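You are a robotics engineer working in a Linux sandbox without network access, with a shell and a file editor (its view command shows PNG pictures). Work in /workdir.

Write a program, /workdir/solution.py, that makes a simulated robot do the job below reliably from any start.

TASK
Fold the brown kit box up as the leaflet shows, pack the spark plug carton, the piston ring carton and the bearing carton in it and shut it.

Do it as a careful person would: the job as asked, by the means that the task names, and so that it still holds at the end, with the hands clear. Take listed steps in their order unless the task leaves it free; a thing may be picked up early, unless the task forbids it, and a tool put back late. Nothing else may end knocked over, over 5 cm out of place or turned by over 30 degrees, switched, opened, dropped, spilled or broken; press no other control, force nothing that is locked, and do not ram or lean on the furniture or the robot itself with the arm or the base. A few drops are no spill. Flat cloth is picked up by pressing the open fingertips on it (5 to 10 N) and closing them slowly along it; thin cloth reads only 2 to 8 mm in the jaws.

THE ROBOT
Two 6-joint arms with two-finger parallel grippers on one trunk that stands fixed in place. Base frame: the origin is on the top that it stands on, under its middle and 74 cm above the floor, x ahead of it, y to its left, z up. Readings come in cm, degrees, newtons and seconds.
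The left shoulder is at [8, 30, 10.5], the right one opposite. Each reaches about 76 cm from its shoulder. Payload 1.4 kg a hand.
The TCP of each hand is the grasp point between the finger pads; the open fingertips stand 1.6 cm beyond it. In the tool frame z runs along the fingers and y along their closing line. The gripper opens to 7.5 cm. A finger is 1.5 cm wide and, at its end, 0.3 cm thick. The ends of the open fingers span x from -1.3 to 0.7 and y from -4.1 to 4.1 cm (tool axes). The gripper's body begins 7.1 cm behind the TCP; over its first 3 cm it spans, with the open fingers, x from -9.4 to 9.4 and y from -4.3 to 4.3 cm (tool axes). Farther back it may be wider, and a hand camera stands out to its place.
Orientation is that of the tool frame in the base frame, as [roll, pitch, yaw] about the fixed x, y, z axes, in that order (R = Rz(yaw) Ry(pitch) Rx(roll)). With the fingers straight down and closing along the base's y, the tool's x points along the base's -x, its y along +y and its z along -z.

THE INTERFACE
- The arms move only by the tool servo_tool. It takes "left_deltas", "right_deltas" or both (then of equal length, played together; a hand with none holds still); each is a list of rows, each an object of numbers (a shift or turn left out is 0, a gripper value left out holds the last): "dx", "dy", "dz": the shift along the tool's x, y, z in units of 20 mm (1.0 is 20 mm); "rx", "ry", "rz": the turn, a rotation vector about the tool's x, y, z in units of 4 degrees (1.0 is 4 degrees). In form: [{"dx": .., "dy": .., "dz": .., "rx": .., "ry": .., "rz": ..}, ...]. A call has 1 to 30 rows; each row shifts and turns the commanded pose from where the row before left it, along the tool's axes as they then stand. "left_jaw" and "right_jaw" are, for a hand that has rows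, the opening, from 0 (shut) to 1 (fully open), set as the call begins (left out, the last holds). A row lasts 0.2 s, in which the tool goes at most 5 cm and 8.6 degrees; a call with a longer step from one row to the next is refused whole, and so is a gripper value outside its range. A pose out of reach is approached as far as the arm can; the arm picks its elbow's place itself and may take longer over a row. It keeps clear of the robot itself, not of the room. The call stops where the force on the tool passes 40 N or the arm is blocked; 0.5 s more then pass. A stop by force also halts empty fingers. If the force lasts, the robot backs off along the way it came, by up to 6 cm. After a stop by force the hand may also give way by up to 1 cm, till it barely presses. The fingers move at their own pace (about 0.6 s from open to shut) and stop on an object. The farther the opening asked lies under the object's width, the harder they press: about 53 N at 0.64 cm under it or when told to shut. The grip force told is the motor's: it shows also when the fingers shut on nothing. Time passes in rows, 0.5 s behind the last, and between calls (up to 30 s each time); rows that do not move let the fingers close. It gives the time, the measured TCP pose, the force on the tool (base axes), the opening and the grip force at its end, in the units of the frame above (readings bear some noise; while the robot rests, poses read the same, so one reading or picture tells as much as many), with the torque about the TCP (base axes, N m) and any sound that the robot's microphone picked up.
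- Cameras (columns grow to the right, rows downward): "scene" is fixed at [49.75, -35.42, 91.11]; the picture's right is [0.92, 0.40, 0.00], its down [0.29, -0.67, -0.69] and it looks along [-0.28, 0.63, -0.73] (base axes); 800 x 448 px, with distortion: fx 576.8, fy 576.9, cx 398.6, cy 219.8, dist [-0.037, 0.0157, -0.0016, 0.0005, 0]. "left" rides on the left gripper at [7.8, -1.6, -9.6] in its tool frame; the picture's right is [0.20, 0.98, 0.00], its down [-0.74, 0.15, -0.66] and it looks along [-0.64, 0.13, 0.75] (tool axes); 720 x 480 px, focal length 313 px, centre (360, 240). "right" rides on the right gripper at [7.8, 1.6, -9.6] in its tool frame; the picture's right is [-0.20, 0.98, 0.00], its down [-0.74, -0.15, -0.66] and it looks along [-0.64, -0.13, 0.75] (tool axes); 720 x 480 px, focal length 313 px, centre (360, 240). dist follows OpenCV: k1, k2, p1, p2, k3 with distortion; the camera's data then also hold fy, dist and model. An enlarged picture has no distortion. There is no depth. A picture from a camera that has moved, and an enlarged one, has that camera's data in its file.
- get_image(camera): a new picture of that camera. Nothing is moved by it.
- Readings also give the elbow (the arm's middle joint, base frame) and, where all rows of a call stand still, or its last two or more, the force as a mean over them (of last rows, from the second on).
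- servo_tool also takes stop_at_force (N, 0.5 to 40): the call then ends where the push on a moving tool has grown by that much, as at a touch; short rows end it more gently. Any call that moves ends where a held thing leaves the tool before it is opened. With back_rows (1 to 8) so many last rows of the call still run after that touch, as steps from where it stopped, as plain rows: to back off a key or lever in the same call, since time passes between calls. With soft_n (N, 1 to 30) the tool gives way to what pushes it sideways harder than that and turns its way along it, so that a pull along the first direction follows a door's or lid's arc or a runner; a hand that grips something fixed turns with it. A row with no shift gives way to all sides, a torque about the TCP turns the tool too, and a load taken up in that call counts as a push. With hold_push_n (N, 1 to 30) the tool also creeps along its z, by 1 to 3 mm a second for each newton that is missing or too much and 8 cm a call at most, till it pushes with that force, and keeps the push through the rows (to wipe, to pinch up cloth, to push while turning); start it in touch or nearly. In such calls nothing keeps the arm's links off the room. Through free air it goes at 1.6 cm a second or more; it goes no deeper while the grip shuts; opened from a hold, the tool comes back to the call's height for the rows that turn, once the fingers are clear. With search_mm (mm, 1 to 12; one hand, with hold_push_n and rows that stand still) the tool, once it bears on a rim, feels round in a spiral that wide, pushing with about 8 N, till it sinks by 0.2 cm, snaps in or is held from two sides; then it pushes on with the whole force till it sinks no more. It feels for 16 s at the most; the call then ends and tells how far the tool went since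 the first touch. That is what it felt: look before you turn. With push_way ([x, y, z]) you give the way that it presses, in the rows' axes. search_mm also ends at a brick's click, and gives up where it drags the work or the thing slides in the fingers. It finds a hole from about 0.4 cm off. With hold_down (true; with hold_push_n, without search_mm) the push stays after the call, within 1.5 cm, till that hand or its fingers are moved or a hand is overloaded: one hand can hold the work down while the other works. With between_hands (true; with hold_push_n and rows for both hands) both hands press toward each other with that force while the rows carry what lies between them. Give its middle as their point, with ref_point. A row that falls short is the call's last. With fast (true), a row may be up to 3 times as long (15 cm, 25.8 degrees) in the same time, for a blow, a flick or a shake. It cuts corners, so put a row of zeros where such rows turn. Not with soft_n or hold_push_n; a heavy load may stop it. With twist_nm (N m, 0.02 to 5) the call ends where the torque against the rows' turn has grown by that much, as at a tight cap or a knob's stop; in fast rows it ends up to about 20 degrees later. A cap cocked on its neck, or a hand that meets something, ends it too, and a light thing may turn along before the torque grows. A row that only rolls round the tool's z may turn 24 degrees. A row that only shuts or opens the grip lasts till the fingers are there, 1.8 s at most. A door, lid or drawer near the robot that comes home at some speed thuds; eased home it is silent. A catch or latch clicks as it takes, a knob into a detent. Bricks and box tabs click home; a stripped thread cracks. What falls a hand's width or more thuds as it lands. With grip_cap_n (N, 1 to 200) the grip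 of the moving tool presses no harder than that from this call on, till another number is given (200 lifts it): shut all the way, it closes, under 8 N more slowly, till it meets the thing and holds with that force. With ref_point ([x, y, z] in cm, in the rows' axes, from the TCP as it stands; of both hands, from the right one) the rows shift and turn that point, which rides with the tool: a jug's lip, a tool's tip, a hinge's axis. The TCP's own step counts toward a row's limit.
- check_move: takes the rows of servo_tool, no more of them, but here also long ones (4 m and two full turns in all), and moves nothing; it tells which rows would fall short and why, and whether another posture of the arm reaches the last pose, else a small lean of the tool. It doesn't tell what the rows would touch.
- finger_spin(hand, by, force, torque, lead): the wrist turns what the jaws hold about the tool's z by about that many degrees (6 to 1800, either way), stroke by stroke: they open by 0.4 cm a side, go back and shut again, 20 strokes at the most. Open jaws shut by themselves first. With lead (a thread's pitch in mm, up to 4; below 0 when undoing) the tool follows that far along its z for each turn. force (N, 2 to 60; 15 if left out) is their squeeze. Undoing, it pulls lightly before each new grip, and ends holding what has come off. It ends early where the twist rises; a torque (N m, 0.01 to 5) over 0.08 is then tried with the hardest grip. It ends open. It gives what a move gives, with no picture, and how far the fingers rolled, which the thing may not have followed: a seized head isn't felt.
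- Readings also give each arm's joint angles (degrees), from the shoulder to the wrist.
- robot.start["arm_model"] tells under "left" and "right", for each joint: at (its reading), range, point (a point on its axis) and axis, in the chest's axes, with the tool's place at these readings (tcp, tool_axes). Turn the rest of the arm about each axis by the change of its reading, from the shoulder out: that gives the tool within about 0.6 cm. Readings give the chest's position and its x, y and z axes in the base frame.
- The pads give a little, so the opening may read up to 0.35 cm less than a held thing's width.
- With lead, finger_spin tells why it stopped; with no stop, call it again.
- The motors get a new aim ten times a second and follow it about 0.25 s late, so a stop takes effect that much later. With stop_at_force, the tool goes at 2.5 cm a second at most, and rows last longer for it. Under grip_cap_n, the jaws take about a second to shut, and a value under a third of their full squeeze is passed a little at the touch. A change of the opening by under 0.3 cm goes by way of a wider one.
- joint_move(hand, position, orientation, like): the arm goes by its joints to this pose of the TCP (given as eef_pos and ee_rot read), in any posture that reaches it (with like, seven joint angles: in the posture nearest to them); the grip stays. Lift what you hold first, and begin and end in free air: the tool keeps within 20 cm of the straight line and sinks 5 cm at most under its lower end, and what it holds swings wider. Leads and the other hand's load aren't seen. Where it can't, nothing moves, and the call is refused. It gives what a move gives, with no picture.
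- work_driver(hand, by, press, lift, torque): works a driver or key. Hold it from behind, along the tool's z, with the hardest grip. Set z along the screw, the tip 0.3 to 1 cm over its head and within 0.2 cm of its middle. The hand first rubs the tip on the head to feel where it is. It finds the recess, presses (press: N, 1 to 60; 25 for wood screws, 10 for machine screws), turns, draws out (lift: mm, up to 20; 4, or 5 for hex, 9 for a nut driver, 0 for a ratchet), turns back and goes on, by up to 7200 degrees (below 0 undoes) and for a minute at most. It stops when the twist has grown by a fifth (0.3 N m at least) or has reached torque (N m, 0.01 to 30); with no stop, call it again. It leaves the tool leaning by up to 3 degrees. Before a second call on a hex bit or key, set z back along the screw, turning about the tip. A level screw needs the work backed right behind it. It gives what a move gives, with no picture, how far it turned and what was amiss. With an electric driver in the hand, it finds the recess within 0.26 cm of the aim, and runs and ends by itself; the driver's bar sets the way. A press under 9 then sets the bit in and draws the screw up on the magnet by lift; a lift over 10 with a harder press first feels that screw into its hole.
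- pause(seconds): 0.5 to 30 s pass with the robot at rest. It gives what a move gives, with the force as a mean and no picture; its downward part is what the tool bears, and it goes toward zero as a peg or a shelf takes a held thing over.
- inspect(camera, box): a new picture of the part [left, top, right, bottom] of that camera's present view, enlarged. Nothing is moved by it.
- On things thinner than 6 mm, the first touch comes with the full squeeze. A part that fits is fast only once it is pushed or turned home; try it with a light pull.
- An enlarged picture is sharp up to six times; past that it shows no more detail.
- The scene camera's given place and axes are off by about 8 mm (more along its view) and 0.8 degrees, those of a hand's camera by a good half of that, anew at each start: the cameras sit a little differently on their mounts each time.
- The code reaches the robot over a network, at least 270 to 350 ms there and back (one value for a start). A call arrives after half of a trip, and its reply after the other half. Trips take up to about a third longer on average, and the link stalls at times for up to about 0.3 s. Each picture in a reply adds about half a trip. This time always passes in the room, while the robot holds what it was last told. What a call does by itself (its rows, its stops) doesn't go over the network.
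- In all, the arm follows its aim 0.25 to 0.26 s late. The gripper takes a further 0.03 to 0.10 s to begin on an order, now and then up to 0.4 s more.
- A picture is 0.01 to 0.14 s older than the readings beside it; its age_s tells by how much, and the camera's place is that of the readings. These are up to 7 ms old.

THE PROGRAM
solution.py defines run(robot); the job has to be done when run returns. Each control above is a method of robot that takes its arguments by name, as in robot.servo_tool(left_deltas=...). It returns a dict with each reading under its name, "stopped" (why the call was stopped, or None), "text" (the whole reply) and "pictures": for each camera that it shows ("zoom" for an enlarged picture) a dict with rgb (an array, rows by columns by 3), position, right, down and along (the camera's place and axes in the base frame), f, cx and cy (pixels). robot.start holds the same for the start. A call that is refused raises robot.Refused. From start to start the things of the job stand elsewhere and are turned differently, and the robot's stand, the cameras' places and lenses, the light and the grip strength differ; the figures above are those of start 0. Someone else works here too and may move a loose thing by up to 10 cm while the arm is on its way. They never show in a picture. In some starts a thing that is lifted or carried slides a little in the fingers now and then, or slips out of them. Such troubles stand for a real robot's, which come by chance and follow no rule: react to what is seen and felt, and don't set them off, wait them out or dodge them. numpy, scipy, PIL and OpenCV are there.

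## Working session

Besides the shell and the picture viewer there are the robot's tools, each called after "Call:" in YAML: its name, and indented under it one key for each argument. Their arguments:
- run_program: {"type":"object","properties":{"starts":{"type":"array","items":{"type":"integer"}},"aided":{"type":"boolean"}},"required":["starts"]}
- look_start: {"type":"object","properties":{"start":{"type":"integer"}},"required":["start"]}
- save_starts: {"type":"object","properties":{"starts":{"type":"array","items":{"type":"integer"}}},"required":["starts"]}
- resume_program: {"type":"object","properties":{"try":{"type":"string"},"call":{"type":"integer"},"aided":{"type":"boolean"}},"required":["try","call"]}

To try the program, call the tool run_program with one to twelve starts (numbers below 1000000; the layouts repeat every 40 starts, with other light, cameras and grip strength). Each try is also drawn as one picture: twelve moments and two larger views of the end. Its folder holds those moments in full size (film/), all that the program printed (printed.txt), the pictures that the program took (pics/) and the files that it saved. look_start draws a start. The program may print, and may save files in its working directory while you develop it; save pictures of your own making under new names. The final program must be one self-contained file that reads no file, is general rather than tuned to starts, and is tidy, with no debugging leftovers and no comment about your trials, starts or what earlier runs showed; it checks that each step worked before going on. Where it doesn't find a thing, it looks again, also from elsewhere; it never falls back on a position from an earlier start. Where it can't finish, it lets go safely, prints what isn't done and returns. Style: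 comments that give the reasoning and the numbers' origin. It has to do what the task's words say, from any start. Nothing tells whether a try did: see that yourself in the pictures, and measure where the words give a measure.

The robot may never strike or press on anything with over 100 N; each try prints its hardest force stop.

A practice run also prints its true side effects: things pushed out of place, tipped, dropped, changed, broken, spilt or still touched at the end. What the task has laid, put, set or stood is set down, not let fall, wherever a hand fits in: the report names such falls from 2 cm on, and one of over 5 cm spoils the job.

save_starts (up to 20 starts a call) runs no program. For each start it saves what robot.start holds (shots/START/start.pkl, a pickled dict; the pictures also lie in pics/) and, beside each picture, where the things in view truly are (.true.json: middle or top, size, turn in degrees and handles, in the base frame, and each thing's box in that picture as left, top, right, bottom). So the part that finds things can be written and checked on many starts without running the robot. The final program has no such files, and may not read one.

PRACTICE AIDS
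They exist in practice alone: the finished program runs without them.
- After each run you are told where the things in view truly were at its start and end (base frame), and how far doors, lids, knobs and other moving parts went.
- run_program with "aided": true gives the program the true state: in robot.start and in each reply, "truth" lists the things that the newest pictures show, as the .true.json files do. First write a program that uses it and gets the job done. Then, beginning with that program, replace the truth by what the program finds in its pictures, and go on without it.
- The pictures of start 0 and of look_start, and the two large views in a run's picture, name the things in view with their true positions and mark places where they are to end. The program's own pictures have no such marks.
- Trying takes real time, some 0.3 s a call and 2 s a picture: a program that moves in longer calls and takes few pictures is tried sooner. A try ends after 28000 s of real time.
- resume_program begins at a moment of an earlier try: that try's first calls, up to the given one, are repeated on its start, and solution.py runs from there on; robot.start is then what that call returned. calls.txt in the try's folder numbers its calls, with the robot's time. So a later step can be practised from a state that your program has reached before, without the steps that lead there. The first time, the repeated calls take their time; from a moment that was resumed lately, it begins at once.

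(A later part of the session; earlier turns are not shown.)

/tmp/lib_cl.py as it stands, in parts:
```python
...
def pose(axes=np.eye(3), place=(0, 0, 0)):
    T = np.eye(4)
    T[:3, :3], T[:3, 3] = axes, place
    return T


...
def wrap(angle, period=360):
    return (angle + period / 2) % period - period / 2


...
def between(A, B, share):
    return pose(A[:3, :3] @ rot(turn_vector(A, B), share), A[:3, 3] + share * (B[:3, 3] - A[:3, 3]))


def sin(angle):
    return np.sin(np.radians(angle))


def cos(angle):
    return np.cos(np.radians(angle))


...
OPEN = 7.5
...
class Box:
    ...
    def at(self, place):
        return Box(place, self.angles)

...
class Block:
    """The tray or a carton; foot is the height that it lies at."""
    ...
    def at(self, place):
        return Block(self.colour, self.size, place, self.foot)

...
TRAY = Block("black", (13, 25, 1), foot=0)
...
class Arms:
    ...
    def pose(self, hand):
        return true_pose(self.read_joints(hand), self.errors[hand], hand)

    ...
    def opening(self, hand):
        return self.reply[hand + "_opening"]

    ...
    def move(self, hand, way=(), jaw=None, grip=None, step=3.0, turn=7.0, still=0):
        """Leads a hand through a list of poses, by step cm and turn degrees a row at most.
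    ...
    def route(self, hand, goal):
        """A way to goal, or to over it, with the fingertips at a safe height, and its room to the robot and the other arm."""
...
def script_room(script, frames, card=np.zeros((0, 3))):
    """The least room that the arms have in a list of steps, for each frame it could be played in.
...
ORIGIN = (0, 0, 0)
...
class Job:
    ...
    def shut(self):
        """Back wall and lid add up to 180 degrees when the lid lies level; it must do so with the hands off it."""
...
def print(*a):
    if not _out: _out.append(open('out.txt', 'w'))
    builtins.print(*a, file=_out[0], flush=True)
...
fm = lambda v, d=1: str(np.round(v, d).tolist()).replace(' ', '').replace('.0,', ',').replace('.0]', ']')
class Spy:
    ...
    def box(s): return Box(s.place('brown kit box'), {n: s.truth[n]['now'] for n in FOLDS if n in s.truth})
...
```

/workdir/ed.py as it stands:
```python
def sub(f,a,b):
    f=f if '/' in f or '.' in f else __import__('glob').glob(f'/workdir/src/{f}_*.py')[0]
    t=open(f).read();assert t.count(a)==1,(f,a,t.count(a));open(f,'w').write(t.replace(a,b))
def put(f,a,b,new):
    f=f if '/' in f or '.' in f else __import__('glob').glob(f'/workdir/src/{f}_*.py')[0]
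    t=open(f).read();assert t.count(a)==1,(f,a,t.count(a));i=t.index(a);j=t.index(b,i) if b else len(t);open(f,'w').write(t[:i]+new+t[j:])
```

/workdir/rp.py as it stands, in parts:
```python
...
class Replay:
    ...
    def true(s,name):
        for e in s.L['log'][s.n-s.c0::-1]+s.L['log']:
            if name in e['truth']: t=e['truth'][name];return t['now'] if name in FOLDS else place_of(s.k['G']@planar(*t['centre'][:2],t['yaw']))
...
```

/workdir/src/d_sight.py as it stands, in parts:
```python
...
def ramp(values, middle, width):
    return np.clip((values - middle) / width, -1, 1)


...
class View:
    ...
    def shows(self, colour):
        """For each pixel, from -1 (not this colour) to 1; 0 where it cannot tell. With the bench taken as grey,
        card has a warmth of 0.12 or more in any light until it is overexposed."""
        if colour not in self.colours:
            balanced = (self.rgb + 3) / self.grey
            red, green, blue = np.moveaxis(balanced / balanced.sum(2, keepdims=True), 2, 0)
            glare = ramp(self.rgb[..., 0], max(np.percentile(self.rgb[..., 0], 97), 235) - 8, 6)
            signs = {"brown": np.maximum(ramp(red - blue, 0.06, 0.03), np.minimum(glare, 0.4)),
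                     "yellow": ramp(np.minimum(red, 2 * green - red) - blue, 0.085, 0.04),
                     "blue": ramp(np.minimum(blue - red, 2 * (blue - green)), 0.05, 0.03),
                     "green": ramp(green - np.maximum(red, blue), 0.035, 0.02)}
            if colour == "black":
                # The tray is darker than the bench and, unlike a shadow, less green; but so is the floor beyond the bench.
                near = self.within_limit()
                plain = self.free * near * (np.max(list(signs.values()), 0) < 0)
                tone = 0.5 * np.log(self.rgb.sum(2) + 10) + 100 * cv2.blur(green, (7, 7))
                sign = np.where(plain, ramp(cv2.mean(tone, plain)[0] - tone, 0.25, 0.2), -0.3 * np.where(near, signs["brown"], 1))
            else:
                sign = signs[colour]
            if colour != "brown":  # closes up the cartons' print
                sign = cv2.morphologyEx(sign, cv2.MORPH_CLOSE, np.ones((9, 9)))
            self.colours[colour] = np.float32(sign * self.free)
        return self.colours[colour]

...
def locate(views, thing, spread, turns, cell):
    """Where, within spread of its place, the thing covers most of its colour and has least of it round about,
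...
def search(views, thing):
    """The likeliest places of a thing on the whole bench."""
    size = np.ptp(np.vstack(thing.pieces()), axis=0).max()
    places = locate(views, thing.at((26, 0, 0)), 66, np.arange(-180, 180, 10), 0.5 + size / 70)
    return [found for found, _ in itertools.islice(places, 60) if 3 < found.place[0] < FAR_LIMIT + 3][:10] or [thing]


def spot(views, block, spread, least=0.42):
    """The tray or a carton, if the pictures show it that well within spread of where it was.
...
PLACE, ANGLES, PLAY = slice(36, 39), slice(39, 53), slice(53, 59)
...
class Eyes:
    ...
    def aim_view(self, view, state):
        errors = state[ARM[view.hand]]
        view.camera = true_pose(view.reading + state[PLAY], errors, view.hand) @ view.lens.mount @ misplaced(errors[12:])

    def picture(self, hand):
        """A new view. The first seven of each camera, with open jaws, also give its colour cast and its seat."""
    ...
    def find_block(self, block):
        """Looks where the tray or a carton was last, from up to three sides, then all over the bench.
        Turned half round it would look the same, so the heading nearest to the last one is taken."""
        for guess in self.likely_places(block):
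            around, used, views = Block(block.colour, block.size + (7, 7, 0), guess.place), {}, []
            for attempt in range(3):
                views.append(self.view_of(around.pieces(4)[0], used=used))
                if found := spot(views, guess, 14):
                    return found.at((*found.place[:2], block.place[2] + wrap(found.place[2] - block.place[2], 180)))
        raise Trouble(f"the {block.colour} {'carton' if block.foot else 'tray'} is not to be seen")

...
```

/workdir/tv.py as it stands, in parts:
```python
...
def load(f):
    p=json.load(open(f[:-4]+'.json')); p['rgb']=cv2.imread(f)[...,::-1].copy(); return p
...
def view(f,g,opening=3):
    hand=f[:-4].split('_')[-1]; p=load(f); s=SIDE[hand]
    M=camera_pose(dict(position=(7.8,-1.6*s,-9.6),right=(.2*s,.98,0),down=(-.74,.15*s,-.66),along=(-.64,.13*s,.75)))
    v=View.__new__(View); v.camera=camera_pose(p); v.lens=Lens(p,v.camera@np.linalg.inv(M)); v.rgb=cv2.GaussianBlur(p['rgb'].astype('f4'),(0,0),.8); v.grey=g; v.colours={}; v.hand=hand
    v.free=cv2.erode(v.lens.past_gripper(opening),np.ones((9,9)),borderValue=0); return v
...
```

```bash
cd /workdir; python3 - <<'E'
from ed import *
sub('d','''                tone = 0.5 * np.log(self.rgb.sum(2) + 10) + 100 * cv2.blur(green, (7, 7))
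                sign = np.where(plain, ramp(cv2.mean(tone, plain)[0] - tone, 0.25, 0.2), -0.3 * np.where(near, signs["brown"], 1))
''','''                tone = 0.3 * np.log(self.rgb.sum(2) + 10) + 100 * cv2.blur(green, (7, 7))
                bench = cv2.mean(tone, plain * (tone > cv2.mean(tone, plain)[0] - 0.1))[0]
                sign = np.where(plain, ramp(bench - tone, 0.45, 0.2), -0.3 * np.where(near, signs["brown"], 1))
''')
sub('d','''        """Looks where the tray or a carton was last, from up to three sides, then all over the bench.
        Turned half round it would look the same, so the heading nearest to the last one is taken."""''','''        """Looks where the tray or a carton was last, from up to three sides, then all over the bench. A find over 4 cm
        off needs a second picture. Turned half round it would look the same, so the nearer heading is taken."""''')
sub('d','''                if found := spot(views, guess, 14):
''','''                found = spot(views, guess, 14)
                if found and (attempt or np.hypot(*(found.place - guess.place)[:2]) < 4):
''')
E
python3 tv.py runs/061_start129 831 834 836 855 877 2>/dev/null
cat > /tmp/b.py <<'E'
# whole-start check of find_all's tray step on the survey pictures
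import sys; sys.path.insert(0,'/workdir')
from rp import *
import re
for d in sorted(glob.glob('runs/060*')):
    r,st=re.findall(r'\d+',d);R=Replay(str(int(r)),st)
    k=[k for k in R.L['looks'] if k['n']>26][0]; s=k['state'].copy(); s[PLAY]=0
    views=[R.view(n) for n in R.ns[:8]]
    for v in views: R.e.aim_view(v,s)
    blue=R.true('piston ring carton'); t=R.true('spares tray')
    f,sc=next(locate(views,TRAY.at(blue),13,np.arange(-90,90,10),.5)); d=f.place-t; d[2]=wrap(d[2],180)
    w=[int(np.hypot(*(x.place-t)[:2])) for x in search(views,TRAY)[:3]]
    print(st,d.round(1),round(sc,2),w)
E
python3 /tmp/b.py
```

```text
831 [1.03301887 1.00961538 0.95684803] [26.85 18.65 91.5 ] 0.8495415
834 [1.03301887 1.00961538 0.95684803] [26.5  19.15 94.5 ] 0.82557124
836 [1.03301887 1.00961538 0.95684803] [26.2 19.  93. ] 0.6422367
855 [1.03162055 1.01030928 0.96      ] [26.   21.15 93.  ] 0.77840674
877 [1.03301887 1.00961538 0.95684803] [26.6  18.45 94.5 ] 0.86027145
62 [ 0.6 -0.7  0. ] 1.93 [1, 14, 20]
63 [-0.1 -0.4  0. ] 1.54 [0, 13, 14]
65 [-0.7 -0.1  0. ] 1.16 [0, 51, 51]
66 [-1.5  0.1  0. ] 1.67 [1, 12, 20]
67 [-0.6  0.3  0. ] 1.52 [0, 15, 59]
70 [-0.6  0.   0. ] 1.15 [0, 14, 50]
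73 [ 0.1 -0.4  0. ] 1.22 [0, 13, 19]
74 [-0.6  0.5  0. ] 0.99 [0, 43, 13]
76 [ 0.  -0.1  0. ] 1.41 [0, 61, 56]
77 [0.4 0.1 0. ] 1.53 [1, 13, 51]
79 [0.1 0.6 0. ] 1.67 [0, 14, 25]
96 [0.1 0.4 0. ] 1.26 [0, 53, 52]
```

```bash
cd /workdir; python3 - <<'E'
from ed import *
sub('d','''            around, used, views = Block(block.colour, block.size + (7, 7, 0), guess.place), {}, []
            for attempt in range(3):
''','''            found, used, views = None, {}, []
            for attempt in range(3):
                around = Block(block.colour, block.size + (7, 7, 0), (found or guess).place)
''')
E
for d in runs/058* runs/060*; do echo $d $(awk '/^== [5-8]/{printf "%s ", $(NF-2)}' $d/out.txt) $(grep -c "no longer" $d/out.txt) $(grep -c "left the tool" $d/out.txt) $(grep -ci "thud" $d/out.txt); done; cat runs/061*/printed.txt | sort | uniq -c; ls runs/061_start108
```

```text
runs/058_start41 618 642 667 691 2 0 0
runs/058_start43 611 638 666 693 0 0 0
runs/058_start45 627 655 678 702 0 0 0
runs/058_start48 680 703 725 747 0 1 0
runs/058_start50 677 706 729 753 0 2 0
runs/058_start52 671 699 726 753 0 1 0
runs/058_start53 620 643 668 694 0 0 0
runs/058_start56 0 0 0
runs/058_start57 697 722 745 766 0 1 0
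runs/058_start58 756 781 804 828 1 0 0
runs/058_start60 638 666 691 719 0 0 0
runs/058_start61 774 801 825 851 0 1 0
runs/060_start62 673 699 722 746 0 0 0
runs/060_start63 612 638 661 686 0 0 0
runs/060_start65 710 739 766 793 0 0 0
runs/060_start66 676 704 727 751 0 0 0
runs/060_start67 636 662 686 710 0 0 0
runs/060_start70 607 631 658 682 0 0 0
runs/060_start73 625 652 677 699 0 0 0
runs/060_start74 620 645 670 693 0 2 0
runs/060_start76 638 663 689 716 0 0 0
runs/060_start77 588 614 638 664 0 0 0
runs/060_start79 633 660 685 709 0 0 0
runs/060_start96 591 614 638 664 0 0 0
      1 Backing off: stopped in row 13 (left hand): the force on the tool passed its limit at 40 N (the readings are from after the stop); the commanded pose is now the measured one
      2 Backing off: stopped in row 3 (left hand): the force on the tool passed its limit at 40 N (the readings are from after the stop); the commanded pose is now the measured one
      1 Backing off: stopped in row 9 (right hand): the force on the tool passed its limit at 40 N (the readings are from after the stop); the commanded pose is now the measured one
      1 Backing off: the box is no longer where it was
calls.txt
film
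film.png
pics
printed.txt
solution.py
```

```bash
cd /workdir; cat > /tmp/c.py <<'E'
import pickle,glob,numpy as np
for d in sorted(glob.glob('runs/05[5-9]*')+glob.glob('runs/060*')):
    try: D=pickle.load(open(d+'/log.pkl','rb'))
    except Exception: continue
    L=D['log']; last={}; o=[]
    for n,e in enumerate(L):
        for name in ('brown kit box','spares tray','spark plug carton','piston ring carton','bearing carton'):
            if name in e['truth']:
                p=np.array(e['truth'][name]['centre'])
                if name in last and np.hypot(*(p-last[name][1])[:2])>1.5:
                    m=last[name][0]; low=min(min(x['read']['left_eef_pos'][2],x['read']['right_eef_pos'][2]) for x in L[m:n+1])
                    if low>7 and p[2]<3: o.append((name[:6],m,n,(p-last[name][1]).round(1).tolist(),low))
                last[name]=(n,p)
    if o: print(d,o)
E
python3 /tmp/c.py; cat rs.py
```

```text
runs/055_start24 [('brown ', 772, 773, [0.4, -2.6, 0.0], 7.85), ('spark ', 772, 773, [0.5, -2.5, 0.0], 7.85), ('piston', 772, 773, [0.4, -2.5, 0.0], 7.85), ('bearin', 772, 773, [0.3, -2.6, 0.0], 7.85), ('brown ', 809, 810, [0.4, -2.5, 0.0], 7.86), ('spark ', 809, 810, [0.5, -2.5, 0.0], 7.86), ('piston', 809, 810, [0.3, -2.4, 0.0], 7.86), ('bearin', 809, 810, [0.3, -2.6, 0.0], 7.86), ('brown ', 814, 815, [0.4, -2.9, 0.0], 8.54), ('spark ', 814, 815, [0.5, -2.9, 0.0], 8.54), ('piston', 814, 815, [0.4, -2.9, 0.0], 8.54), ('bearin', 814, 815, [0.3, -3.0, 0.0], 8.54), ('brown ', 857, 858, [0.5, -2.6, 0.0], 7.88), ('spark ', 857, 858, [0.5, -2.5, 0.0], 7.88), ('piston', 857, 858, [0.5, -2.5, 0.0], 7.88), ('bearin', 857, 858, [0.4, -2.6, 0.0], 7.88), ('brown ', 862, 863, [0.7, -3.2, 0.0], 8.6), ('spark ', 862, 863, [0.9, -3.2, 0.0], 8.6), ('piston', 862, 863, [0.7,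 -3.1, 0.0], 8.6), ('bearin', 862, 863, [0.7, -3.3, 0.0], 8.6), ('brown ', 907, 908, [0.5, -2.6, 0.0], 7.85), ('spark ', 907, 908, [0.6, -2.5, 0.0], 7.85), ('piston', 907, 908, [0.5, -2.5, 0.0], 7.85), ('bearin', 907, 908, [0.4, -2.6, 0.0], 7.85), ('brown ', 915, 916, [0.6, -1.6, 0.0], 7.87), ('spark ', 915, 916, [0.6, -1.7, 0.0], 7.87), ('piston', 915, 916, [0.5, -1.5, 0.0], 7.87), ('bearin', 909, 921, [0.7, -2.9, 0.0], 7.86), ('brown ', 954, 955, [0.5, -2.4, 0.0], 7.84), ('spark ', 954, 955, [0.5, -2.3, 0.0], 7.84), ('piston', 954, 955, [0.5, -2.3, 0.0], 7.84), ('bearin', 954, 955, [0.5, -2.5, 0.0], 7.84), ('brown ', 959, 960, [0.5, -3.1, 0.0], 8.49), ('spark ', 959, 960, [0.6, -3.0, 0.0], 8.49), ('piston', 959, 960, [0.5, -3.1, 0.0], 8.49), ('bearin', 956, 969, [0.2, -4.0, 0.0], 7.48)]
runs/057_start35 [('brown ', 508, 509, [0.0, -2.0, 0.0], 7.32), ('spark ', 508, 509, [0.2, -2.1, 0.0], 7.32), ('piston', 508, 509, [0.0, -1.9, 0.0], 7.32), ('bearin', 508, 509, [-0.1, -2.2, 0.0], 7.32)]
runs/058_start41 [('brown ', 739, 740, [2.1, 4.8, 0.0], 8.24), ('spark ', 739, 740, [1.8, 4.7, 0.0], 8.24), ('piston', 739, 740, [2.2, 4.3, -0.1], 8.24), ('bearin', 739, 740, [2.2, 5.0, 0.0], 8.24)]
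# rs.py RUN START CALL 'extra P' [exp.py]: dev build for resume
import sys,pickle,base64,subprocess
r,n,c=map(int,sys.argv[1:4]); L=pickle.load(open(f'runs/{r:03d}_start{n}/log.pkl','rb'))
k=max(i for i in L['kept'] if i<=c); print('kept at',k,'step',L['kept'][k]['step'])
subprocess.run(['./mk',f"call={c},kept='{base64.b64encode(pickle.dumps(L['kept'][k])).decode()}',"+(sys.argv[4] if sys.argv[4:] else ''),*sys.argv[5:]])
```

```bash
cd /workdir; cat > x/fault.py <<'E'
def exp(s, a, j):
    rng = np.random.default_rng(int(abs(s.start['left_eef_pos'][2] * 1000)))
    travel, transfer, make_room, st = a.travel, j.transfer, j.make_room, dict(done=set(), drop=None, n=0)
    at = set(rng.choice(np.arange(1, 30), 2, replace=False))
    def new_transfer(name):
        if name not in st['done']:
            st['done'].add(name); st['drop'] = rng.choice((0.05, 0.35, 0.5, 0.65, 1.0))
        r = transfer(name); print(s.n, 'transfer', name[:6], r); return r
    def new_travel(hand, goal, jaw=None):
        if st['drop'] is not None and a.shut[hand] and a.opening(hand) > 1.2:
            way = a.route(hand, goal)[0]; x = st['drop'] * (len(way) - 1); k = min(int(x), len(way) - 2)
            a.move(hand, way[:k + 1] + [between(way[k], way[k + 1], x - k)], step=4.5, turn=8)
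            a.move(hand, jaw=OPEN, still=2); a.move(hand, jaw=0, still=3); print(s.n, 'FAULT drop at', st['drop'], fm(a.pose(hand)[:3, 3])); st['drop'] = None
        travel(hand, goal, jaw)
    def new_room(task):
        w = make_room(task); st['n'] += 1
        if st['n'] in at:
            for k in range(30):
                d = rng.uniform(3, 10); t = rng.uniform(0, 360); b = j.box.at(j.box.place + (d * cos(t), d * sin(t), rng.uniform(-10, 10)))
                if script_room(task.script(j.box.at(ORIGIN), *w)[:1], [b.frame])[0] > 1: break
            print(s.n, 'FAULT box off by', fm(b.place - j.box.place)); j.box = b
        return w
    a.travel, j.transfer, j.make_room = new_travel, new_transfer, new_room
E
./mk '' x/fault.py; python3 -c "import solution"
```

```text
(no output)
```

Call:
run_program:
  starts: [129,80,87,95,72,69]
  aided: true

```text
start 129: the program ran to its end; ended at 2125 s after 863 calls; force stops 1, the hardest at 40 N; side effects: none; picture: runs/062_start129/film.png
truly, at the start (base frame, cm): brown kit box middle [20.2, -5.4, 0.2], turned 58.0 degrees; spark plug carton middle [35.2, 19.0, 1.5], turned -90.0 degrees; brown kit box inside top [20.0, -5.3, 0.3], turned 58.0 degrees; piston ring carton middle [27.4, 19.0, 1.3], turned -90.0 degrees; bearing carton middle [19.0, 19.1, 1.4], turned -90.0 degrees; spares tray middle [27.0, 19.0, 0.5], turned -90.0 degrees; brown kit box inner wall middle [33.4, -13.5, 0.2], turned to -0.0 degrees (shut 90.0, open 0.0); brown kit box wall top middle [30.9, -12.0, 0.2], turned to -0.0 degrees (shut 90.0, open 0.0); brown kit box left front ear middle [22.1, -20.4, 0.2], turned to -0.0 degrees (shut 90.0, open 0.0); brown kit box front wall middle [28.3, -10.4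, 0.2], turned to -0.0 degrees (shut 90.0, open 0.0); brown kit box right side middle [26.4, 4.7, 0.2], turned to -0.0 degrees (shut 90.0, open 0.0); brown kit box left side middle [14.0, -15.4, 0.2], turned to -0.0 degrees (shut 90.0, open 0.0); brown kit box right front ear middle [34.5, -0.3, 0.2], turned to -0.0 degrees (shut 90.0, open 0.0); brown kit box right lid wing middle [9.7, 13.7, 0.2], turned to 0.0 degrees (shut 90.0, open 0.0); brown kit box left back ear middle [5.9, -10.4, 0.2], turned to 0.0 degrees (shut 90.0, open 0.0); brown kit box back wall middle [12.0, -0.4, 0.2], turned to -0.0 degrees (shut 90.0, open 0.0)
truly, at the end (base frame, cm): spares tray middle [31.8, 19.3, 0.5], turned -90.0 degrees; brown kit box back wall middle [31.0, -8.0, 2.8], turned to 87.8 degrees (shut 90.0, open 0.0); brown kit box wall top middle [27.0, 5.0, 5.5], turned to 88.5 degrees (shut 90.0, open 0.0); brown kit box front wall middle [26.9, 5.3, 2.8], turned to 89.5 degrees (shut 90.0, open 0.0); brown kit box lid flap middle [27.2, 4.2, 2.6], turned to 84.6 degrees (shut 90.0, open 0.0); brown kit box lid middle [29.1, -2.0, 5.1], turned to 95.1 degrees (shut 90.0, open 0.0); brown kit box left side middle [37.7, 1.4, 2.8], turned to 89.8 degrees (shut 90.0, open 0.0); brown kit box right side middle [20.2, -4.0, 2.8], turned to 91.3 degrees (shut 90.0, open 0.0); brown kit box left lid wing middle [37.3, 0.8, 3.1], turned to 92.2 degrees (shut 90.0, open 0.0)
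truly, parts that move: brown kit box inner wall turns from 90 (shut) to 0 (open) degrees: -0 at the start, -0.1 to 109.1 on the way, 90.8 at the end; brown kit box wall top turns from 90 (shut) to 0 (open) degrees: -0 at the start, -1.4 to 105 on the way, 88.5 at the end; brown kit box left front ear turns from 90 (shut) to 0 (open) degrees: -0 at the start, -40.7 to 161.6 on the way, 89.6 at the end; brown kit box front wall turns from 90 (shut) to 0 (open) degrees: -0 at the start, -0.2 to 90.6 on the way, 89.5 at the end; brown kit box right side turns from 90 (shut) to 0 (open) degrees: -0 at the start, -0 to 151.1 on the way, 91.3 at the end; brown kit box left side turns from 90 (shut) to 0 (open) degrees: -0 at the start, -0 to 151.6 on the way, 89.8 at the end; brown kit box right front ear turns from 90 (shut) to 0 (open) degrees: -0 at the start, -38.9 to 158.9 on the way, 89.6 at the end; brown kit box right lid wing turns from 90 (shut) to 0 (open) degrees: 0 at the start, 0 to 156.2 on the way, 91.7 at the end

start 80: the program ran to its end; ended at 2051 s after 821 calls; force stops 2, the hardest at 40 N; side effects: kit plug was dropped, not set down; spark plug carton was let fall 11 cm into its place; picture: runs/062_start80/film.png
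truly, at the start (base frame, cm): brown kit box middle [22.0, 22.9, 0.2], turned 112.0 degrees; spark plug carton middle [17.4, 61.5, 1.5], turned 41.0 degrees; brown kit box inside top [21.9, 22.8, 0.3], turned 112.0 degrees; piston ring carton middle [22.5, 55.7, 1.3], turned 41.0 degrees; bearing carton middle [28.1, 49.3, 1.4], turned 41.0 degrees; brown kit box inner wall middle [36.4, 28.7, 0.2], turned to -0.0 degrees (shut 90.0, open 0.0); brown kit box wall top middle [33.7, 27.6, 0.2], turned to -0.0 degrees (shut 90.0, open 0.0); brown kit box front wall middle [30.9, 26.4, 0.2], turned to -0.0 degrees (shut 90.0, open 0.0); brown kit box left front ear middle [35.2, 15.5, 0.2], turned to -0.0 degrees (shut 90.0, open 0.0); brown kit box right front ear middle [26.4, 37.4, 0.2], turned to -0.0 degrees (shut 90.0, open 0.0); brown kit box left side middle [26.4, 11.9, 0.2], turned to -0.0 degrees (shut 90.0, open 0.0); brown kit box right side middle [17.6, 33.8, 0.2], turned to -0.0 degrees (shut 90.0, open 0.0); brown kit box back wall middle [13.1, 19.3, 0.2], turned to -0.0 degrees (shut 90.0, open 0.0); brown kit box left back ear middle [17.6, 8.4, 0.2], turned to 0.0 degrees (shut 90.0, open 0.0); spares tray middle [22.8, 55.4, 0.5], turned 41.0 degrees; brown kit box right back ear middle [8.8, 30.3, 0.2], turned to 0.0 degrees (shut 90.0, open 0.0)
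truly, at the end (base frame, cm): brown kit box middle [27.9, 7.1, 0.2], turned -166.0 degrees; brown kit box wall top middle [26.3, 13.5, 5.5], turned to 88.9 degrees (shut 90.0, open 0.0); brown kit box front wall middle [26.2, 13.8, 2.8], turned to 89.5 degrees (shut 90.0, open 0.0); brown kit box lid flap middle [26.5, 12.7, 2.6], turned to 84.9 degrees (shut 90.0, open 0.0); spares tray middle [22.8, 55.4, 0.5], turned 41.0 degrees; brown kit box left side middle [36.7, 9.3, 2.8], turned to 91.4 degrees (shut 90.0, open 0.0); brown kit box left lid wing middle [36.3, 8.7, 3.1], turned to 93.3 degrees (shut 90.0, open 0.0); brown kit box lid middle [28.0, 6.4, 5.1], turned to 94.9 degrees (shut 90.0, open 0.0); brown kit box left back ear middle [35.4, 2.3, 2.7], turned to 92.0 degrees (shut 90.0, open 0.0); brown kit box right lid wing middle [19.6, 4.5, 3.1], turned to 91.6 degrees (shut 90.0, open 0.0); brown kit box right side middle [19.1, 4.9, 2.8], turned to 91.3 degrees (shut 90.0, open 0.0); brown kit box back wall middle [29.6, 0.3, 2.8], turned to 87.9 degrees (shut 90.0, open 0.0); brown kit box right back ear middle [23.5, -0.7, 2.7], turned to 91.8 degrees (shut 90.0, open 0.0)
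truly, parts that move: brown kit box inner wall turns from 90 (shut) to 0 (open) degrees: -0 at the start, -0.2 to 118.6 on the way, 90.3 at the end; brown kit box wall top turns from 90 (shut) to 0 (open) degrees: -0 at the start, -0.9 to 106.3 on the way, 88.9 at the end; brown kit box front wall turns from 90 (shut) to 0 (open) degrees: -0 at the start, -0.2 to 91.3 on the way, 89.5 at the end; brown kit box left front ear turns from 90 (shut) to 0 (open) degrees: -0 at the start, -43.4 to 163.9 on the way, 89.6 at the end; brown kit box right front ear turns from 90 (shut) to 0 (open) degrees: -0 at the start, -49.4 to 157.3 on the way, 89.6 at the end; brown kit box left side turns from 90 (shut) to 0 (open) degrees: -0 at the start, -0 to 152.3 on the way, 91.4 at the end; brown kit box right side turns from 90 (shut) to 0 (open) degrees: -0 at the start, -0 to 153.8 on the way, 91.3 at the end; brown kit box back wall turns from 90 (shut) to 0 (open) degrees: -0 at the start, -0.9 to 90.6 on the way, 87.9 at the end

start 87: the program ran to its end; ended at 2299 s after 927 calls; force stops 1, the hardest at 40 N; side effects: none; picture: runs/062_start87/film.png
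truly, at the start (base frame, cm): brown kit box middle [15.9, 6.9, 0.2], turned -94.0 degrees; spark plug carton middle [22.6, -18.7, 1.5], turned 7.0 degrees; brown kit box inside top [16.1, 6.9, 0.3], turned -94.0 degrees; piston ring carton middle [23.6, -26.5, 1.3], turned 7.0 degrees; bearing carton middle [24.6, -34.8, 1.4], turned 7.0 degrees; brown kit box left lid wing middle [35.6, 16.2, 0.2], turned to 0.0 degrees (shut 90.0, open 0.0); spares tray middle [23.6, -26.9, 0.5], turned 7.0 degrees; red work t-shirt middle [56.8, 39.7, 4.4], its own corners (two of the hem, then the upper outer ends) [[66.2, 40.5, 0.4], [55.8, 37.8, 0.2], [64.9, 52.6, 1.2], [63.7, 33.8, 0.1]], the middle of its top edge [45.8, 42.9, 0.4], 12% lying open; brown kit box left back ear middle [26.3, 18.0, 0.2], turned to 0.0 degrees (shut 90.0, open 0.0); blue work shorts middle [56.6, -40.1, 3.4], its own corners (two of the hem, then the upper outer ends) [[61.2, -41.1, 0.1], [60.3, -28.2, 0.1], [49.9, -28.3, 0.5], [47.3, -43.1, 0.2]], the middle of its top edge [54.6, -32.5, 0.1], 18% lying open; brown kit box lid middle [34.5, 5.5, 0.2], turned to -0.0 degrees (shut 90.0, open 0.0); brown kit box lid flap middle [43.1, 4.9, 0.2], turned to 0.0 degrees (shut 90.0, open 0.0); brown kit box left side middle [16.8, 18.7, 0.2], turned to -0.0 degrees (shut 90.0, open 0.0); brown kit box right lid wing middle [34.0, -5.1, 0.2], turned to 0.0 degrees (shut 90.0, open 0.0); brown kit box back wall middle [25.5, 6.2, 0.2], turned to -0.0 degrees (shut 90.0, open 0.0); brown kit box right back ear middle [24.5, -5.6, 0.2], turned to 0.0 degrees (shut 90.0, open 0.0)
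truly, at the end (base frame, cm): brown kit box middle [31.0, 0.4, 0.2], turned -13.0 degrees; spares tray middle [22.3, -27.0, 0.5], turned 9.0 degrees; red work t-shirt middle [56.8, 39.7, 4.4], its own corners (two of the hem, then the upper outer ends) [[66.2, 40.5, 0.4], [55.8, 37.8, 0.2], [64.9, 52.6, 1.2], [63.7, 33.8, 0.1]], the middle of its top edge [45.8, 42.9, 0.4], 12% lying open; blue work shorts middle [56.6, -40.1, 3.4], its own corners (two of the hem, then the upper outer ends) [[61.2, -41.1, 0.1], [60.3, -28.2, 0.1], [49.9, -28.3, 0.5], [47.3, -43.1, 0.2]], the middle of its top edge [54.6, -32.5, 0.1], 18% lying open; brown kit box wall top middle [29.6, -6.1, 5.5], turned to 91.0 degrees (shut 90.0, open 0.0); brown kit box back wall middle [32.5, 7.2, 2.8], turned to 87.7 degrees (shut 90.0, open 0.0); brown kit box front wall middle [29.5, -6.4, 2.8], turned to 89.5 degrees (shut 90.0, open 0.0); brown kit box inner wall middle [29.6, -5.7, 2.8], turned to 88.2 degrees (shut 90.0, open 0.0); brown kit box lid flap middle [29.7, -5.2, 2.9], turned to 85.8 degrees (shut 90.0, open 0.0); brown kit box left front ear middle [23.5, -4.7, 2.7], turned to 89.6 degrees (shut 90.0, open 0.0); brown kit box right side middle [39.9, -1.6, 2.8], turned to 89.8 degrees (shut 90.0, open 0.0); brown kit box lid middle [31.1, 1.1, 5.3], turned to 94.0 degrees (shut 90.0, open 0.0); brown kit box right lid wing middle [39.5, -1.0, 3.3], turned to 92.7 degrees (shut 90.0, open 0.0); brown kit box left lid wing middle [22.7, 2.7, 3.3], turned to 91.6 degrees (shut 90.0, open 0.0); brown kit box left side middle [22.1, 2.4, 2.8], turned to 91.2 degrees (shut 90.0, open 0.0); box folding leaflet middle [58.4, 2.5, 13.3], turned -97.0 degrees
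truly, parts that move: brown kit box left lid wing turns from 90 (shut) to 0 (open) degrees: 0 at the start, 0 to 156 on the way, 91.6 at the end; brown kit box left back ear turns from 90 (shut) to 0 (open) degrees: 0 at the start, -48.5 to 159.5 on the way, 90 at the end; brown kit box lid turns from 90 (shut) to 0 (open) degrees: -0 at the start, -1.6 to 94 on the way, 94 at the end; brown kit box lid flap turns from 90 (shut) to 0 (open) degrees: 0 at the start, 0 to 119.6 on the way, 85.8 at the end; brown kit box left side turns from 90 (shut) to 0 (open) degrees: -0 at the start, -0 to 153.5 on the way, 91.2 at the end; brown kit box right lid wing turns from 90 (shut) to 0 (open) degrees: 0 at the start, 0 to 157.8 on the way, 92.7 at the end; brown kit box back wall turns from 90 (shut) to 0 (open) degrees: -0 at the start, -1.4 to 90.5 on the way, 87.7 at the end; brown kit box right back ear turns from 90 (shut) to 0 (open) degrees: 0 at the start, -44.9 to 165.4 on the way, 89.8 at the end

start 95: the program ran to its end; ended at 1624 s after 610 calls; force stops 1, the hardest at 40 N; side effects: kit tray was pushed out of place; picture: runs/062_start95/film.png
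truly, at the start (base frame, cm): brown kit box middle [27.0, -10.2, 0.2], turned 138.0 degrees; spark plug carton middle [29.8, 34.4, 1.5], turned 13.0 degrees; brown kit box inside top [26.8, -10.3, 0.3], turned 138.0 degrees; piston ring carton middle [31.6, 26.9, 1.3], turned 13.0 degrees; bearing carton middle [33.6, 18.7, 1.4], turned 13.0 degrees; spares tray middle [31.7, 26.5, 0.5], turned 13.0 degrees; brown kit box left back ear middle [29.3, -25.2, 0.2], turned to 0.0 degrees (shut 90.0, open 0.0); brown kit box left side middle [35.7, -18.2, 0.2], turned to -0.0 degrees (shut 90.0, open 0.0); brown kit box left lid wing middle [22.1, -31.4, 0.2], turned to 0.0 degrees (shut 90.0, open 0.0); brown kit box left front ear middle [42.1, -11.1, 0.2], turned to -0.0 degrees (shut 90.0, open 0.0); brown kit box back wall middle [20.5, -17.3, 0.2], turned to -0.0 degrees (shut 90.0, open 0.0); brown kit box lid middle [14.4, -24.0, 0.2], turned to 0.0 degrees (shut 90.0, open 0.0); brown kit box front wall middle [33.4, -3.1, 0.2], turned to -0.0 degrees (shut 90.0, open 0.0); brown kit box inner wall middle [37.4, 1.3, 0.2], turned to 0.0 degrees (shut 90.0, open 0.0); brown kit box wall top middle [35.4, -0.9, 0.2], turned to -0.0 degrees (shut 90.0, open 0.0); brown kit box lid flap middle [8.7, -30.4, 0.2], turned to 0.0 degrees (shut 90.0, open 0.0)
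truly, at the end (base frame, cm): brown kit box middle [30.4, -9.1, 0.2], turned 2.0 degrees; spark plug carton middle [21.3, 31.8, 1.5], turned 86.0 degrees; brown kit box inside top [30.4, -8.9, 0.3], turned 2.0 degrees; piston ring carton middle [29.1, 31.2, 1.3], turned 86.0 degrees; bearing carton middle [37.4, 30.6, 1.4], turned 86.0 degrees; spares tray middle [29.5, 31.3, 0.5], turned 86.0 degrees; brown kit box wall top middle [30.8, -19.3, 4.7], turned to 34.1 degrees (shut 90.0, open 0.0); brown kit box inner wall middle [30.7, -16.9, 5.9], turned to 74.6 degrees (shut 90.0, open 0.0); brown kit box front wall middle [30.7, -17.6, 2.3], turned to 51.9 degrees (shut 90.0, open 0.0); brown kit box right front ear middle [36.9, -15.4, 2.8], turned to 89.3 degrees (shut 90.0, open 0.0); brown kit box lid flap middle [29.2, 18.1, 0.2], turned to 0.1 degrees (shut 90.0, open 0.0); brown kit box left front ear middle [24.4, -16.0, 2.8], turned to 89.1 degrees (shut 90.0, open 0.0); brown kit box right side middle [39.5, -8.7, 2.8], turned to 89.9 degrees (shut 90.0, open 0.0); brown kit box right lid wing middle [40.2, 10.3, 0.2], turned to 0.2 degrees (shut 90.0, open 0.0); brown kit box lid middle [29.6, 9.5, 0.2], turned to -0.1 degrees (shut 90.0, open 0.0); brown kit box left side middle [21.2, -9.5, 2.8], turned to 89.3 degrees (shut 90.0, open 0.0)
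truly, parts that move: brown kit box left back ear turns from 90 (shut) to 0 (open) degrees: 0 at the start, -45.1 to 164.9 on the way, 94.6 at the end; brown kit box left side turns from 90 (shut) to 0 (open) degrees: -0 at the start, -0 to 152.6 on the way, 89.3 at the end; brown kit box left lid wing turns from 90 (shut) to 0 (open) degrees: 0 at the start, 0 to 0.3 on the way, 0.2 at the end; brown kit box left front ear turns from 90 (shut) to 0 (open) degrees: -0 at the start, -44.8 to 161.2 on the way, 89.1 at the end; brown kit box back wall turns from 90 (shut) to 0 (open) degrees: -0 at the start, -1 to 0.7 on the way, 0.1 at the end; brown kit box lid turns from 90 (shut) to 0 (open) degrees: 0 at the start, -0.6 to 0.3 on the way, -0.1 at the end; brown kit box front wall turns from 90 (shut) to 0 (open) degrees: -0 at the start, -0.3 to 90.7 on the way, 51.9 at the end; brown kit box inner wall turns from 90 (shut) to 0 (open) degrees: 0 at the start, -0.2 to 131.5 on the way, 74.6 at the end

start 72: the program ran to its end; ended at 2207 s after 877 calls; force stops 0; side effects: kit bearing was dropped, not set down; bearing carton was let fall 11 cm into its place; picture: runs/062_start72/film.png
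truly, at the start (base frame, cm): brown kit box middle [30.3, -31.1, 0.2], turned -165.0 degrees; spark plug carton middle [14.8, -0.2, 1.5], turned 120.0 degrees; brown kit box inside top [30.4, -31.2, 0.3], turned -165.0 degrees; piston ring carton middle [21.5, 3.7, 1.3], turned 120.0 degrees; bearing carton middle [28.8, 7.9, 1.4], turned 120.0 degrees; brown kit box left side middle [41.8, -28.1, 0.2], turned to -0.0 degrees (shut 90.0, open 0.0); brown kit box left back ear middle [44.1, -37.3, 0.2], turned to 0.0 degrees (shut 90.0, open 0.0); brown kit box left front ear middle [39.4, -18.9, 0.2], turned to -0.0 degrees (shut 90.0, open 0.0); brown kit box back wall middle [32.7, -40.3, 0.2], turned to -0.0 degrees (shut 90.0, open 0.0); brown kit box front wall middle [27.9, -21.8, 0.2], turned to -0.0 degrees (shut 90.0, open 0.0); brown kit box wall top middle [27.2, -18.9, 0.2], turned to -0.0 degrees (shut 90.0, open 0.0); brown kit box left lid wing middle [45.4, -46.7, 0.2], turned to 0.0 degrees (shut 90.0, open 0.0); brown kit box inner wall middle [26.5, -16.1, 0.2], turned to 0.0 degrees (shut 90.0, open 0.0); brown kit box lid middle [35.0, -49.1, 0.2], turned to 0.0 degrees (shut 90.0, open 0.0); brown kit box right side middle [18.9, -34.0, 0.2], turned to -0.0 degrees (shut 90.0, open 0.0); brown kit box right back ear middle [21.3, -43.2, 0.2], turned to 0.0 degrees (shut 90.0, open 0.0)
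truly, at the end (base frame, cm): brown kit box back wall middle [36.0, -22.8, 2.8], turned to 87.7 degrees (shut 90.0, open 0.0); brown kit box lid middle [33.8, -16.9, 5.2], turned to 94.4 degrees (shut 90.0, open 0.0); brown kit box right side middle [25.0, -19.4, 2.8], turned to 91.3 degrees (shut 90.0, open 0.0); brown kit box left lid wing middle [41.7, -13.7, 3.2], turned to 92.7 degrees (shut 90.0, open 0.0); brown kit box wall top middle [31.2, -10.1, 5.5], turned to 90.4 degrees (shut 90.0, open 0.0); brown kit box left side middle [42.1, -13.0, 2.8], turned to 90.0 degrees (shut 90.0, open 0.0); brown kit box lid flap middle [31.5, -10.8, 2.8], turned to 85.3 degrees (shut 90.0, open 0.0); brown kit box front wall middle [31.1, -9.8, 2.8], turned to 89.5 degrees (shut 90.0, open 0.0); spares tray middle [22.3, 3.0, 0.5], turned 120.0 degrees
truly, parts that move: brown kit box left side turns from 90 (shut) to 0 (open) degrees: -0 at the start, -0 to 153.3 on the way, 90 at the end; brown kit box left back ear turns from 90 (shut) to 0 (open) degrees: 0 at the start, -47.7 to 163.4 on the way, 89.5 at the end; brown kit box left front ear turns from 90 (shut) to 0 (open) degrees: -0 at the start, -47.4 to 164.8 on the way, 89.6 at the end; brown kit box back wall turns from 90 (shut) to 0 (open) degrees: -0 at the start, -1 to 90.5 on the way, 87.7 at the end; brown kit box front wall turns from 90 (shut) to 0 (open) degrees: -0 at the start, -0.3 to 90.6 on the way, 89.5 at the end; brown kit box wall top turns from 90 (shut) to 0 (open) degrees: -0 at the start, -0 to 105.8 on the way, 90.4 at the end; brown kit box left lid wing turns from 90 (shut) to 0 (open) degrees: 0 at the start, 0 to 158.3 on the way, 92.7 at the end; brown kit box inner wall turns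 from 90 (shut) to 0 (open) degrees: 0 at the start, -0.4 to 110.4 on the way, 88.9 at the end

start 69: the program ran to its end; ended at 2100 s after 837 calls; force stops 0; side effects: kit rings was dropped, not set down; piston ring carton was let fall 11 cm into its place; picture: runs/062_start69/film.png
truly, at the start (base frame, cm): brown kit box middle [22.8, -9.3, 0.2], turned 74.0 degrees; spark plug carton middle [34.3, 16.7, 1.5], turned -137.0 degrees; brown kit box inside top [22.6, -9.2, 0.3], turned 74.0 degrees; piston ring carton middle [29.0, 22.4, 1.3], turned -137.0 degrees; bearing carton middle [23.3, 28.6, 1.4], turned -137.0 degrees; spares tray middle [28.7, 22.7, 0.5], turned -137.0 degrees; brown kit box left front ear middle [28.6, -23.3, 0.2], turned to -0.0 degrees (shut 90.0, open 0.0); brown kit box inner wall middle [37.6, -13.6, 0.2], turned to -0.0 degrees (shut 90.0, open 0.0); brown kit box wall top middle [34.8, -12.8, 0.2], turned to -0.0 degrees (shut 90.0, open 0.0); brown kit box front wall middle [32.0, -12.0, 0.2], turned to -0.0 degrees (shut 90.0, open 0.0); brown kit box left side middle [19.5, -20.6, 0.2], turned to -0.0 degrees (shut 90.0, open 0.0); brown kit box right front ear middle [35.2, -0.6, 0.2], turned to -0.0 degrees (shut 90.0, open 0.0); brown kit box right side middle [26.0, 2.1, 0.2], turned to -0.0 degrees (shut 90.0, open 0.0); brown kit box left back ear middle [10.3, -18.0, 0.2], turned to 0.0 degrees (shut 90.0, open 0.0); brown kit box right back ear middle [16.9, 4.7, 0.2], turned to 0.0 degrees (shut 90.0, open 0.0); brown kit box back wall middle [13.6, -6.6, 0.2], turned to -0.0 degrees (shut 90.0, open 0.0)
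truly, at the end (base frame, cm): spares tray middle [28.6, 22.4, 0.5], turned -136.0 degrees; brown kit box back wall middle [32.2, -12.2, 2.8], turned to 87.8 degrees (shut 90.0, open 0.0); brown kit box lid middle [30.4, -6.1, 5.2], turned to 94.9 degrees (shut 90.0, open 0.0); brown kit box right side middle [21.5, -8.0, 2.8], turned to 91.3 degrees (shut 90.0, open 0.0); brown kit box left side middle [39.0, -2.9, 2.8], turned to 91.2 degrees (shut 90.0, open 0.0); brown kit box wall top middle [28.4, 0.9, 5.5], turned to 87.8 degrees (shut 90.0, open 0.0); brown kit box front wall middle [28.3, 1.2, 2.8], turned to 89.5 degrees (shut 90.0, open 0.0); brown kit box lid flap middle [28.7, 0.1, 2.6], turned to 84.9 degrees (shut 90.0, open 0.0)
truly, parts that move: brown kit box left front ear turns from 90 (shut) to 0 (open) degrees: -0 at the start, -39.3 to 161.5 on the way, 89.6 at the end; brown kit box inner wall turns from 90 (shut) to 0 (open) degrees: -0 at the start, -0.1 to 109.8 on the way, 91.4 at the end; brown kit box wall top turns from 90 (shut) to 0 (open) degrees: -0 at the start, -0.8 to 95.2 on the way, 87.8 at the end; brown kit box front wall turns from 90 (shut) to 0 (open) degrees: -0 at the start, -0.3 to 90.7 on the way, 89.5 at the end; brown kit box left side turns from 90 (shut) to 0 (open) degrees: -0 at the start, -0 to 151.2 on the way, 91.2 at the end; brown kit box right front ear turns from 90 (shut) to 0 (open) degrees: -0 at the start, -39.9 to 161.5 on the way, 89.6 at the end; brown kit box right side turns from 90 (shut) to 0 (open) degrees: -0 at the start, -0 to 151.4 on the way, 91.3 at the end; brown kit box left back ear turns from 90 (shut) to 0 (open) degrees: 0 at the start, -39.6 to 164.9 on the way, 90.2 at the end
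```

```bash
cd /workdir; for s in 129 80 87 72 69; do echo "== $s"; grep -h -E "FAULT|transfer|Backing|TROUBLE" runs/062_start$s/out.txt | cut -c1-60 | tr '\n' ';'; echo; done; echo; grep -h -E "FAULT|TROUBLE" runs/062_start95/out.txt; ./olq 62:95:330 | cut -c1-3500
```

```text
== 129
Backing off: stopped in row 14 (left hand): the force on the;141 FAULT box off by [6.8,-0.5,2.2];Backing off: the box is no longer where it was;431 FAULT box off by [4.2,0.1,-4.2];Backing off: the box is no longer where it was;674 FAULT drop at 0.05 [37.8,29.2,13.3];677 transfer spark  False;701 transfer spark  True;723 FAULT drop at 0.35 [31.5,24.1,13.6];726 transfer piston False;750 transfer piston True;770 FAULT drop at 0.35 [25.2,24.5,13.4];773 transfer bearin False;784 transfer bearin False;809 transfer bearin True;
== 80
Backing off: stopped in row 15 (right hand): the force on th;Backing off: stopped in row 11 (right hand): the force on th;345 FAULT box off by [-1.8,6.6,-3.4];Backing off: the box is no longer where it was;371 FAULT box off by [-4.8,2.1,-6];Backing off: the box is no longer where it was;599 FAULT drop at 1.0 [25.7,9.5,14];602 transfer spark  False;647 transfer spark  True;669 FAULT drop at 0.65 [33,29.6,14.5];672 transfer piston False;715 transfer piston True;734 FAULT drop at 0.65 [29.5,22.9,14.2];737 transfer bearin False;782 transfer bearin True;
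== 87
Backing off: stopped in row 13 (left hand): the force on the;287 FAULT box off by [-1.3,-5.6,-6.6];Backing off: the box is no longer where it was;366 FAULT box off by [8,1.9,2.9];Backing off: the box is no longer where it was;742 FAULT drop at 0.5 [26.7,-20.3,13.3];745 transfer spark  False;774 transfer spark  True;793 FAULT drop at 0.35 [28.3,-23.1,13.4];796 transfer piston False;822 transfer piston True;841 FAULT drop at 0.35 [35.4,-23.8,13.8];844 transfer bearin False;870 transfer bearin True;
== 72
110 FAULT box off by [4.6,6,-4.6];Backing off: the box is no longer where it was;350 FAULT box off by [1,-4.5,-5.7];Backing off: the box is no longer where it was;679 FAULT drop at 0.05 [21.7,30,13.5];682 transfer spark  False;708 transfer spark  True;729 FAULT drop at 0.65 [32.2,17.9,14];732 transfer piston False;760 transfer piston True;780 FAULT drop at 1.0 [24.5,7.6,14.2];783 transfer bearin False;830 transfer bearin True;
== 69
89 FAULT box off by [8.1,0.1,-5];Backing off: the box is no longer where it was;410 FAULT box off by [4.6,6,-4.6];Backing off: the box is no longer where it was;654 FAULT drop at 0.05 [37.5,28.9,13.1];657 transfer spark  False;677 transfer spark  True;695 FAULT drop at 1.0 [30.3,10.1,13.6];698 transfer piston False;739 transfer piston True;757 FAULT drop at 0.35 [25.2,25.2,13.6];760 transfer bearin False;785 transfer bearin True;

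114 FAULT box off by [-5.7,6.2,-4.2]
377 FAULT box off by [4,-3.4,-5.4]
TROUBLE the inner wall's tabs do not click into their slots
[62:95:330] 347 [30.4,-1.6,176.1] fw=43(52) wt=84(33) iw=32(75) rfe=96(89) WRONG; 347 > roll_front  L 1 0 3.0; !357 ['row 3 L: the held thing L the tool']; 377 [30.3,-2.1,175.4] fw=51(52) wt=37(34) iw=69(75) rfe=95(89); 377 > roll_front  L 1 -20 3.7; 377 FAULT box off by [4,-3.4,-5.4]; 380 GLANCE fails; Backing off: the box is no longer where it was; 391 [30.4,-2,175.7] fw=55(52) wt=13(34) iw=94(75) rfe=97(89); 391 > roll_front  L 1 -20 3.7; 416 [30.4,-2.5,175.1] fw=49(52) wt=9(34) iw=88(75) rfe=97(89); 416 MB [28,-10,-4]; 430 [29.1,-8,47.8] fw=59(52) wt=9(34) iw=91(75); 441 [28.2,-9.4,-4] fw=59(52) wt=9(34) iw=91(74); 441 > roll_front  R -1 0 3.1; 466 [28.5,-9.2,-3.5] fw=58(52) wt=5(34) iw=98(75); 466 > roll_front  R -1 10 2.6; 490 [28.6,-9.1,-3] fw=59(52) wt=3(34) iw=99(75); 490 > set_wall rs R -1 20 0 6.0; 501 [27.9,-8.9,-3.3] fw=57(52) wt=3(34) iw=100(75) rs=90(91); 501 MB [30,-10,4]; 511 [30.5,-10.5,3.7] wt=3(34) iw=101(74); 511 > roll_front  R -1 20 2.4; !521 ['row 3 R: the held thing L the tool']; 541 [30.4,-9.7,4.4] fw=54(52) wt=19(34) iw=90(75); 541 > set_wall rs R 1 20 0 3.2; 555 [29.5,-9.8,1.4] wt=18(34) iw=88(75) rs=90(90); 555 > roll_front  R -1 10 3.1; 583 [29.5,-9.6,1.6] fw=54(52) wt=40(34) iw=67(75); 583 > roll_front  R -1 20 3.1; 608 [29.6,-9.5,2.2] fw=51(52) wt=68(34) iw=39(75); TROUBLE the inner wall's tabs do not click into their slots
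```

```bash
cd /workdir; grep -E "spot black|move tray" runs/062_start129/out.txt; grep -E "spot black|move tray" runs/062_start87/out.txt;  sed -n '/^== 5/,/^== 6/p' runs/062_start80/out.txt | cut -c1-150
```

```text
31 spot black [31.3,19.4,-270] d[4.3,0.4,0] z 0.5 0
33 spot black [31.3,19.3,-270] d[4.3,0.3,0] z 0.5 0
41 move tray to [29.5,31,-270]
50 spot black [27.5,22.5,-257] d[-0.3,0.2,1] z 0.5 0
52 spot black [27.5,22.5,-257] d[-0.3,0.2,1] z 0.5 0
61 spot black [29.4,30.8,-270] d[-0.4,0.2,0] z 0.5 0
845 spot black [29.4,30.9,-270] d[-0.2,0.4,0.7] z 0.5 0
851 move tray to [31.3,19.3,-270]
860 spot black [31.4,19.7,-270] d[-0,0.4,0.7] z 0.5 0
32 spot black NONE  z 0.5 0
34 spot black [22.6,-27.1,-353] d[-1,-0.2,0] z 0.5 0
42 move tray to [29.5,-31,-270]
51 spot black [28.6,-31.6,-274.5] d[-1.1,-0.4,-0.5] z 0.5 0
908 spot black [28.8,-31.3,-274.5] d[0.1,-0,-0.3] z 0.5 0
915 move tray to [22.6,-27.1,-353]
924 spot black [21.3,-26.8,-350] 
== 5 pack the spark plug carton call 582 clock 1548
584 spot yellow [15.5,61.7,-317] d[0.1,0,0] z 1.5 0
586 look r88/467 [24.5,12.5,205] d[-0,-0.3,-1]
591 spot yellow [15.9,61.5,-317] d[0.5,-0.1,0] z 1.5 0
  ! 598 ['heard: thud']
599 FAULT drop at 1.0 [25.7,9.5,14]
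602 transfer spark  False
604 spot yellow NONE  z 1.4 0
606 spot yellow NONE  z 1.4 0
608 spot yellow NONE  z 1.4 0
626 spot yellow [25.8,9.7,-156] d[0,-0.1,-2] z 1.4 0
628 look l72/424 [24.6,12.8,205] d[0.1,-0.1,-1]
633 spot yellow [26,9.7,-336] d[0.3,-0.1,-2] z 1.4 0
647 transfer spark  True
649 spot yellow [25.8,9.5,26.5] d[-0.1,-0.1,0.5] z 1.4 0
== 6 pack the piston ring carton call 649 clock 1676
```

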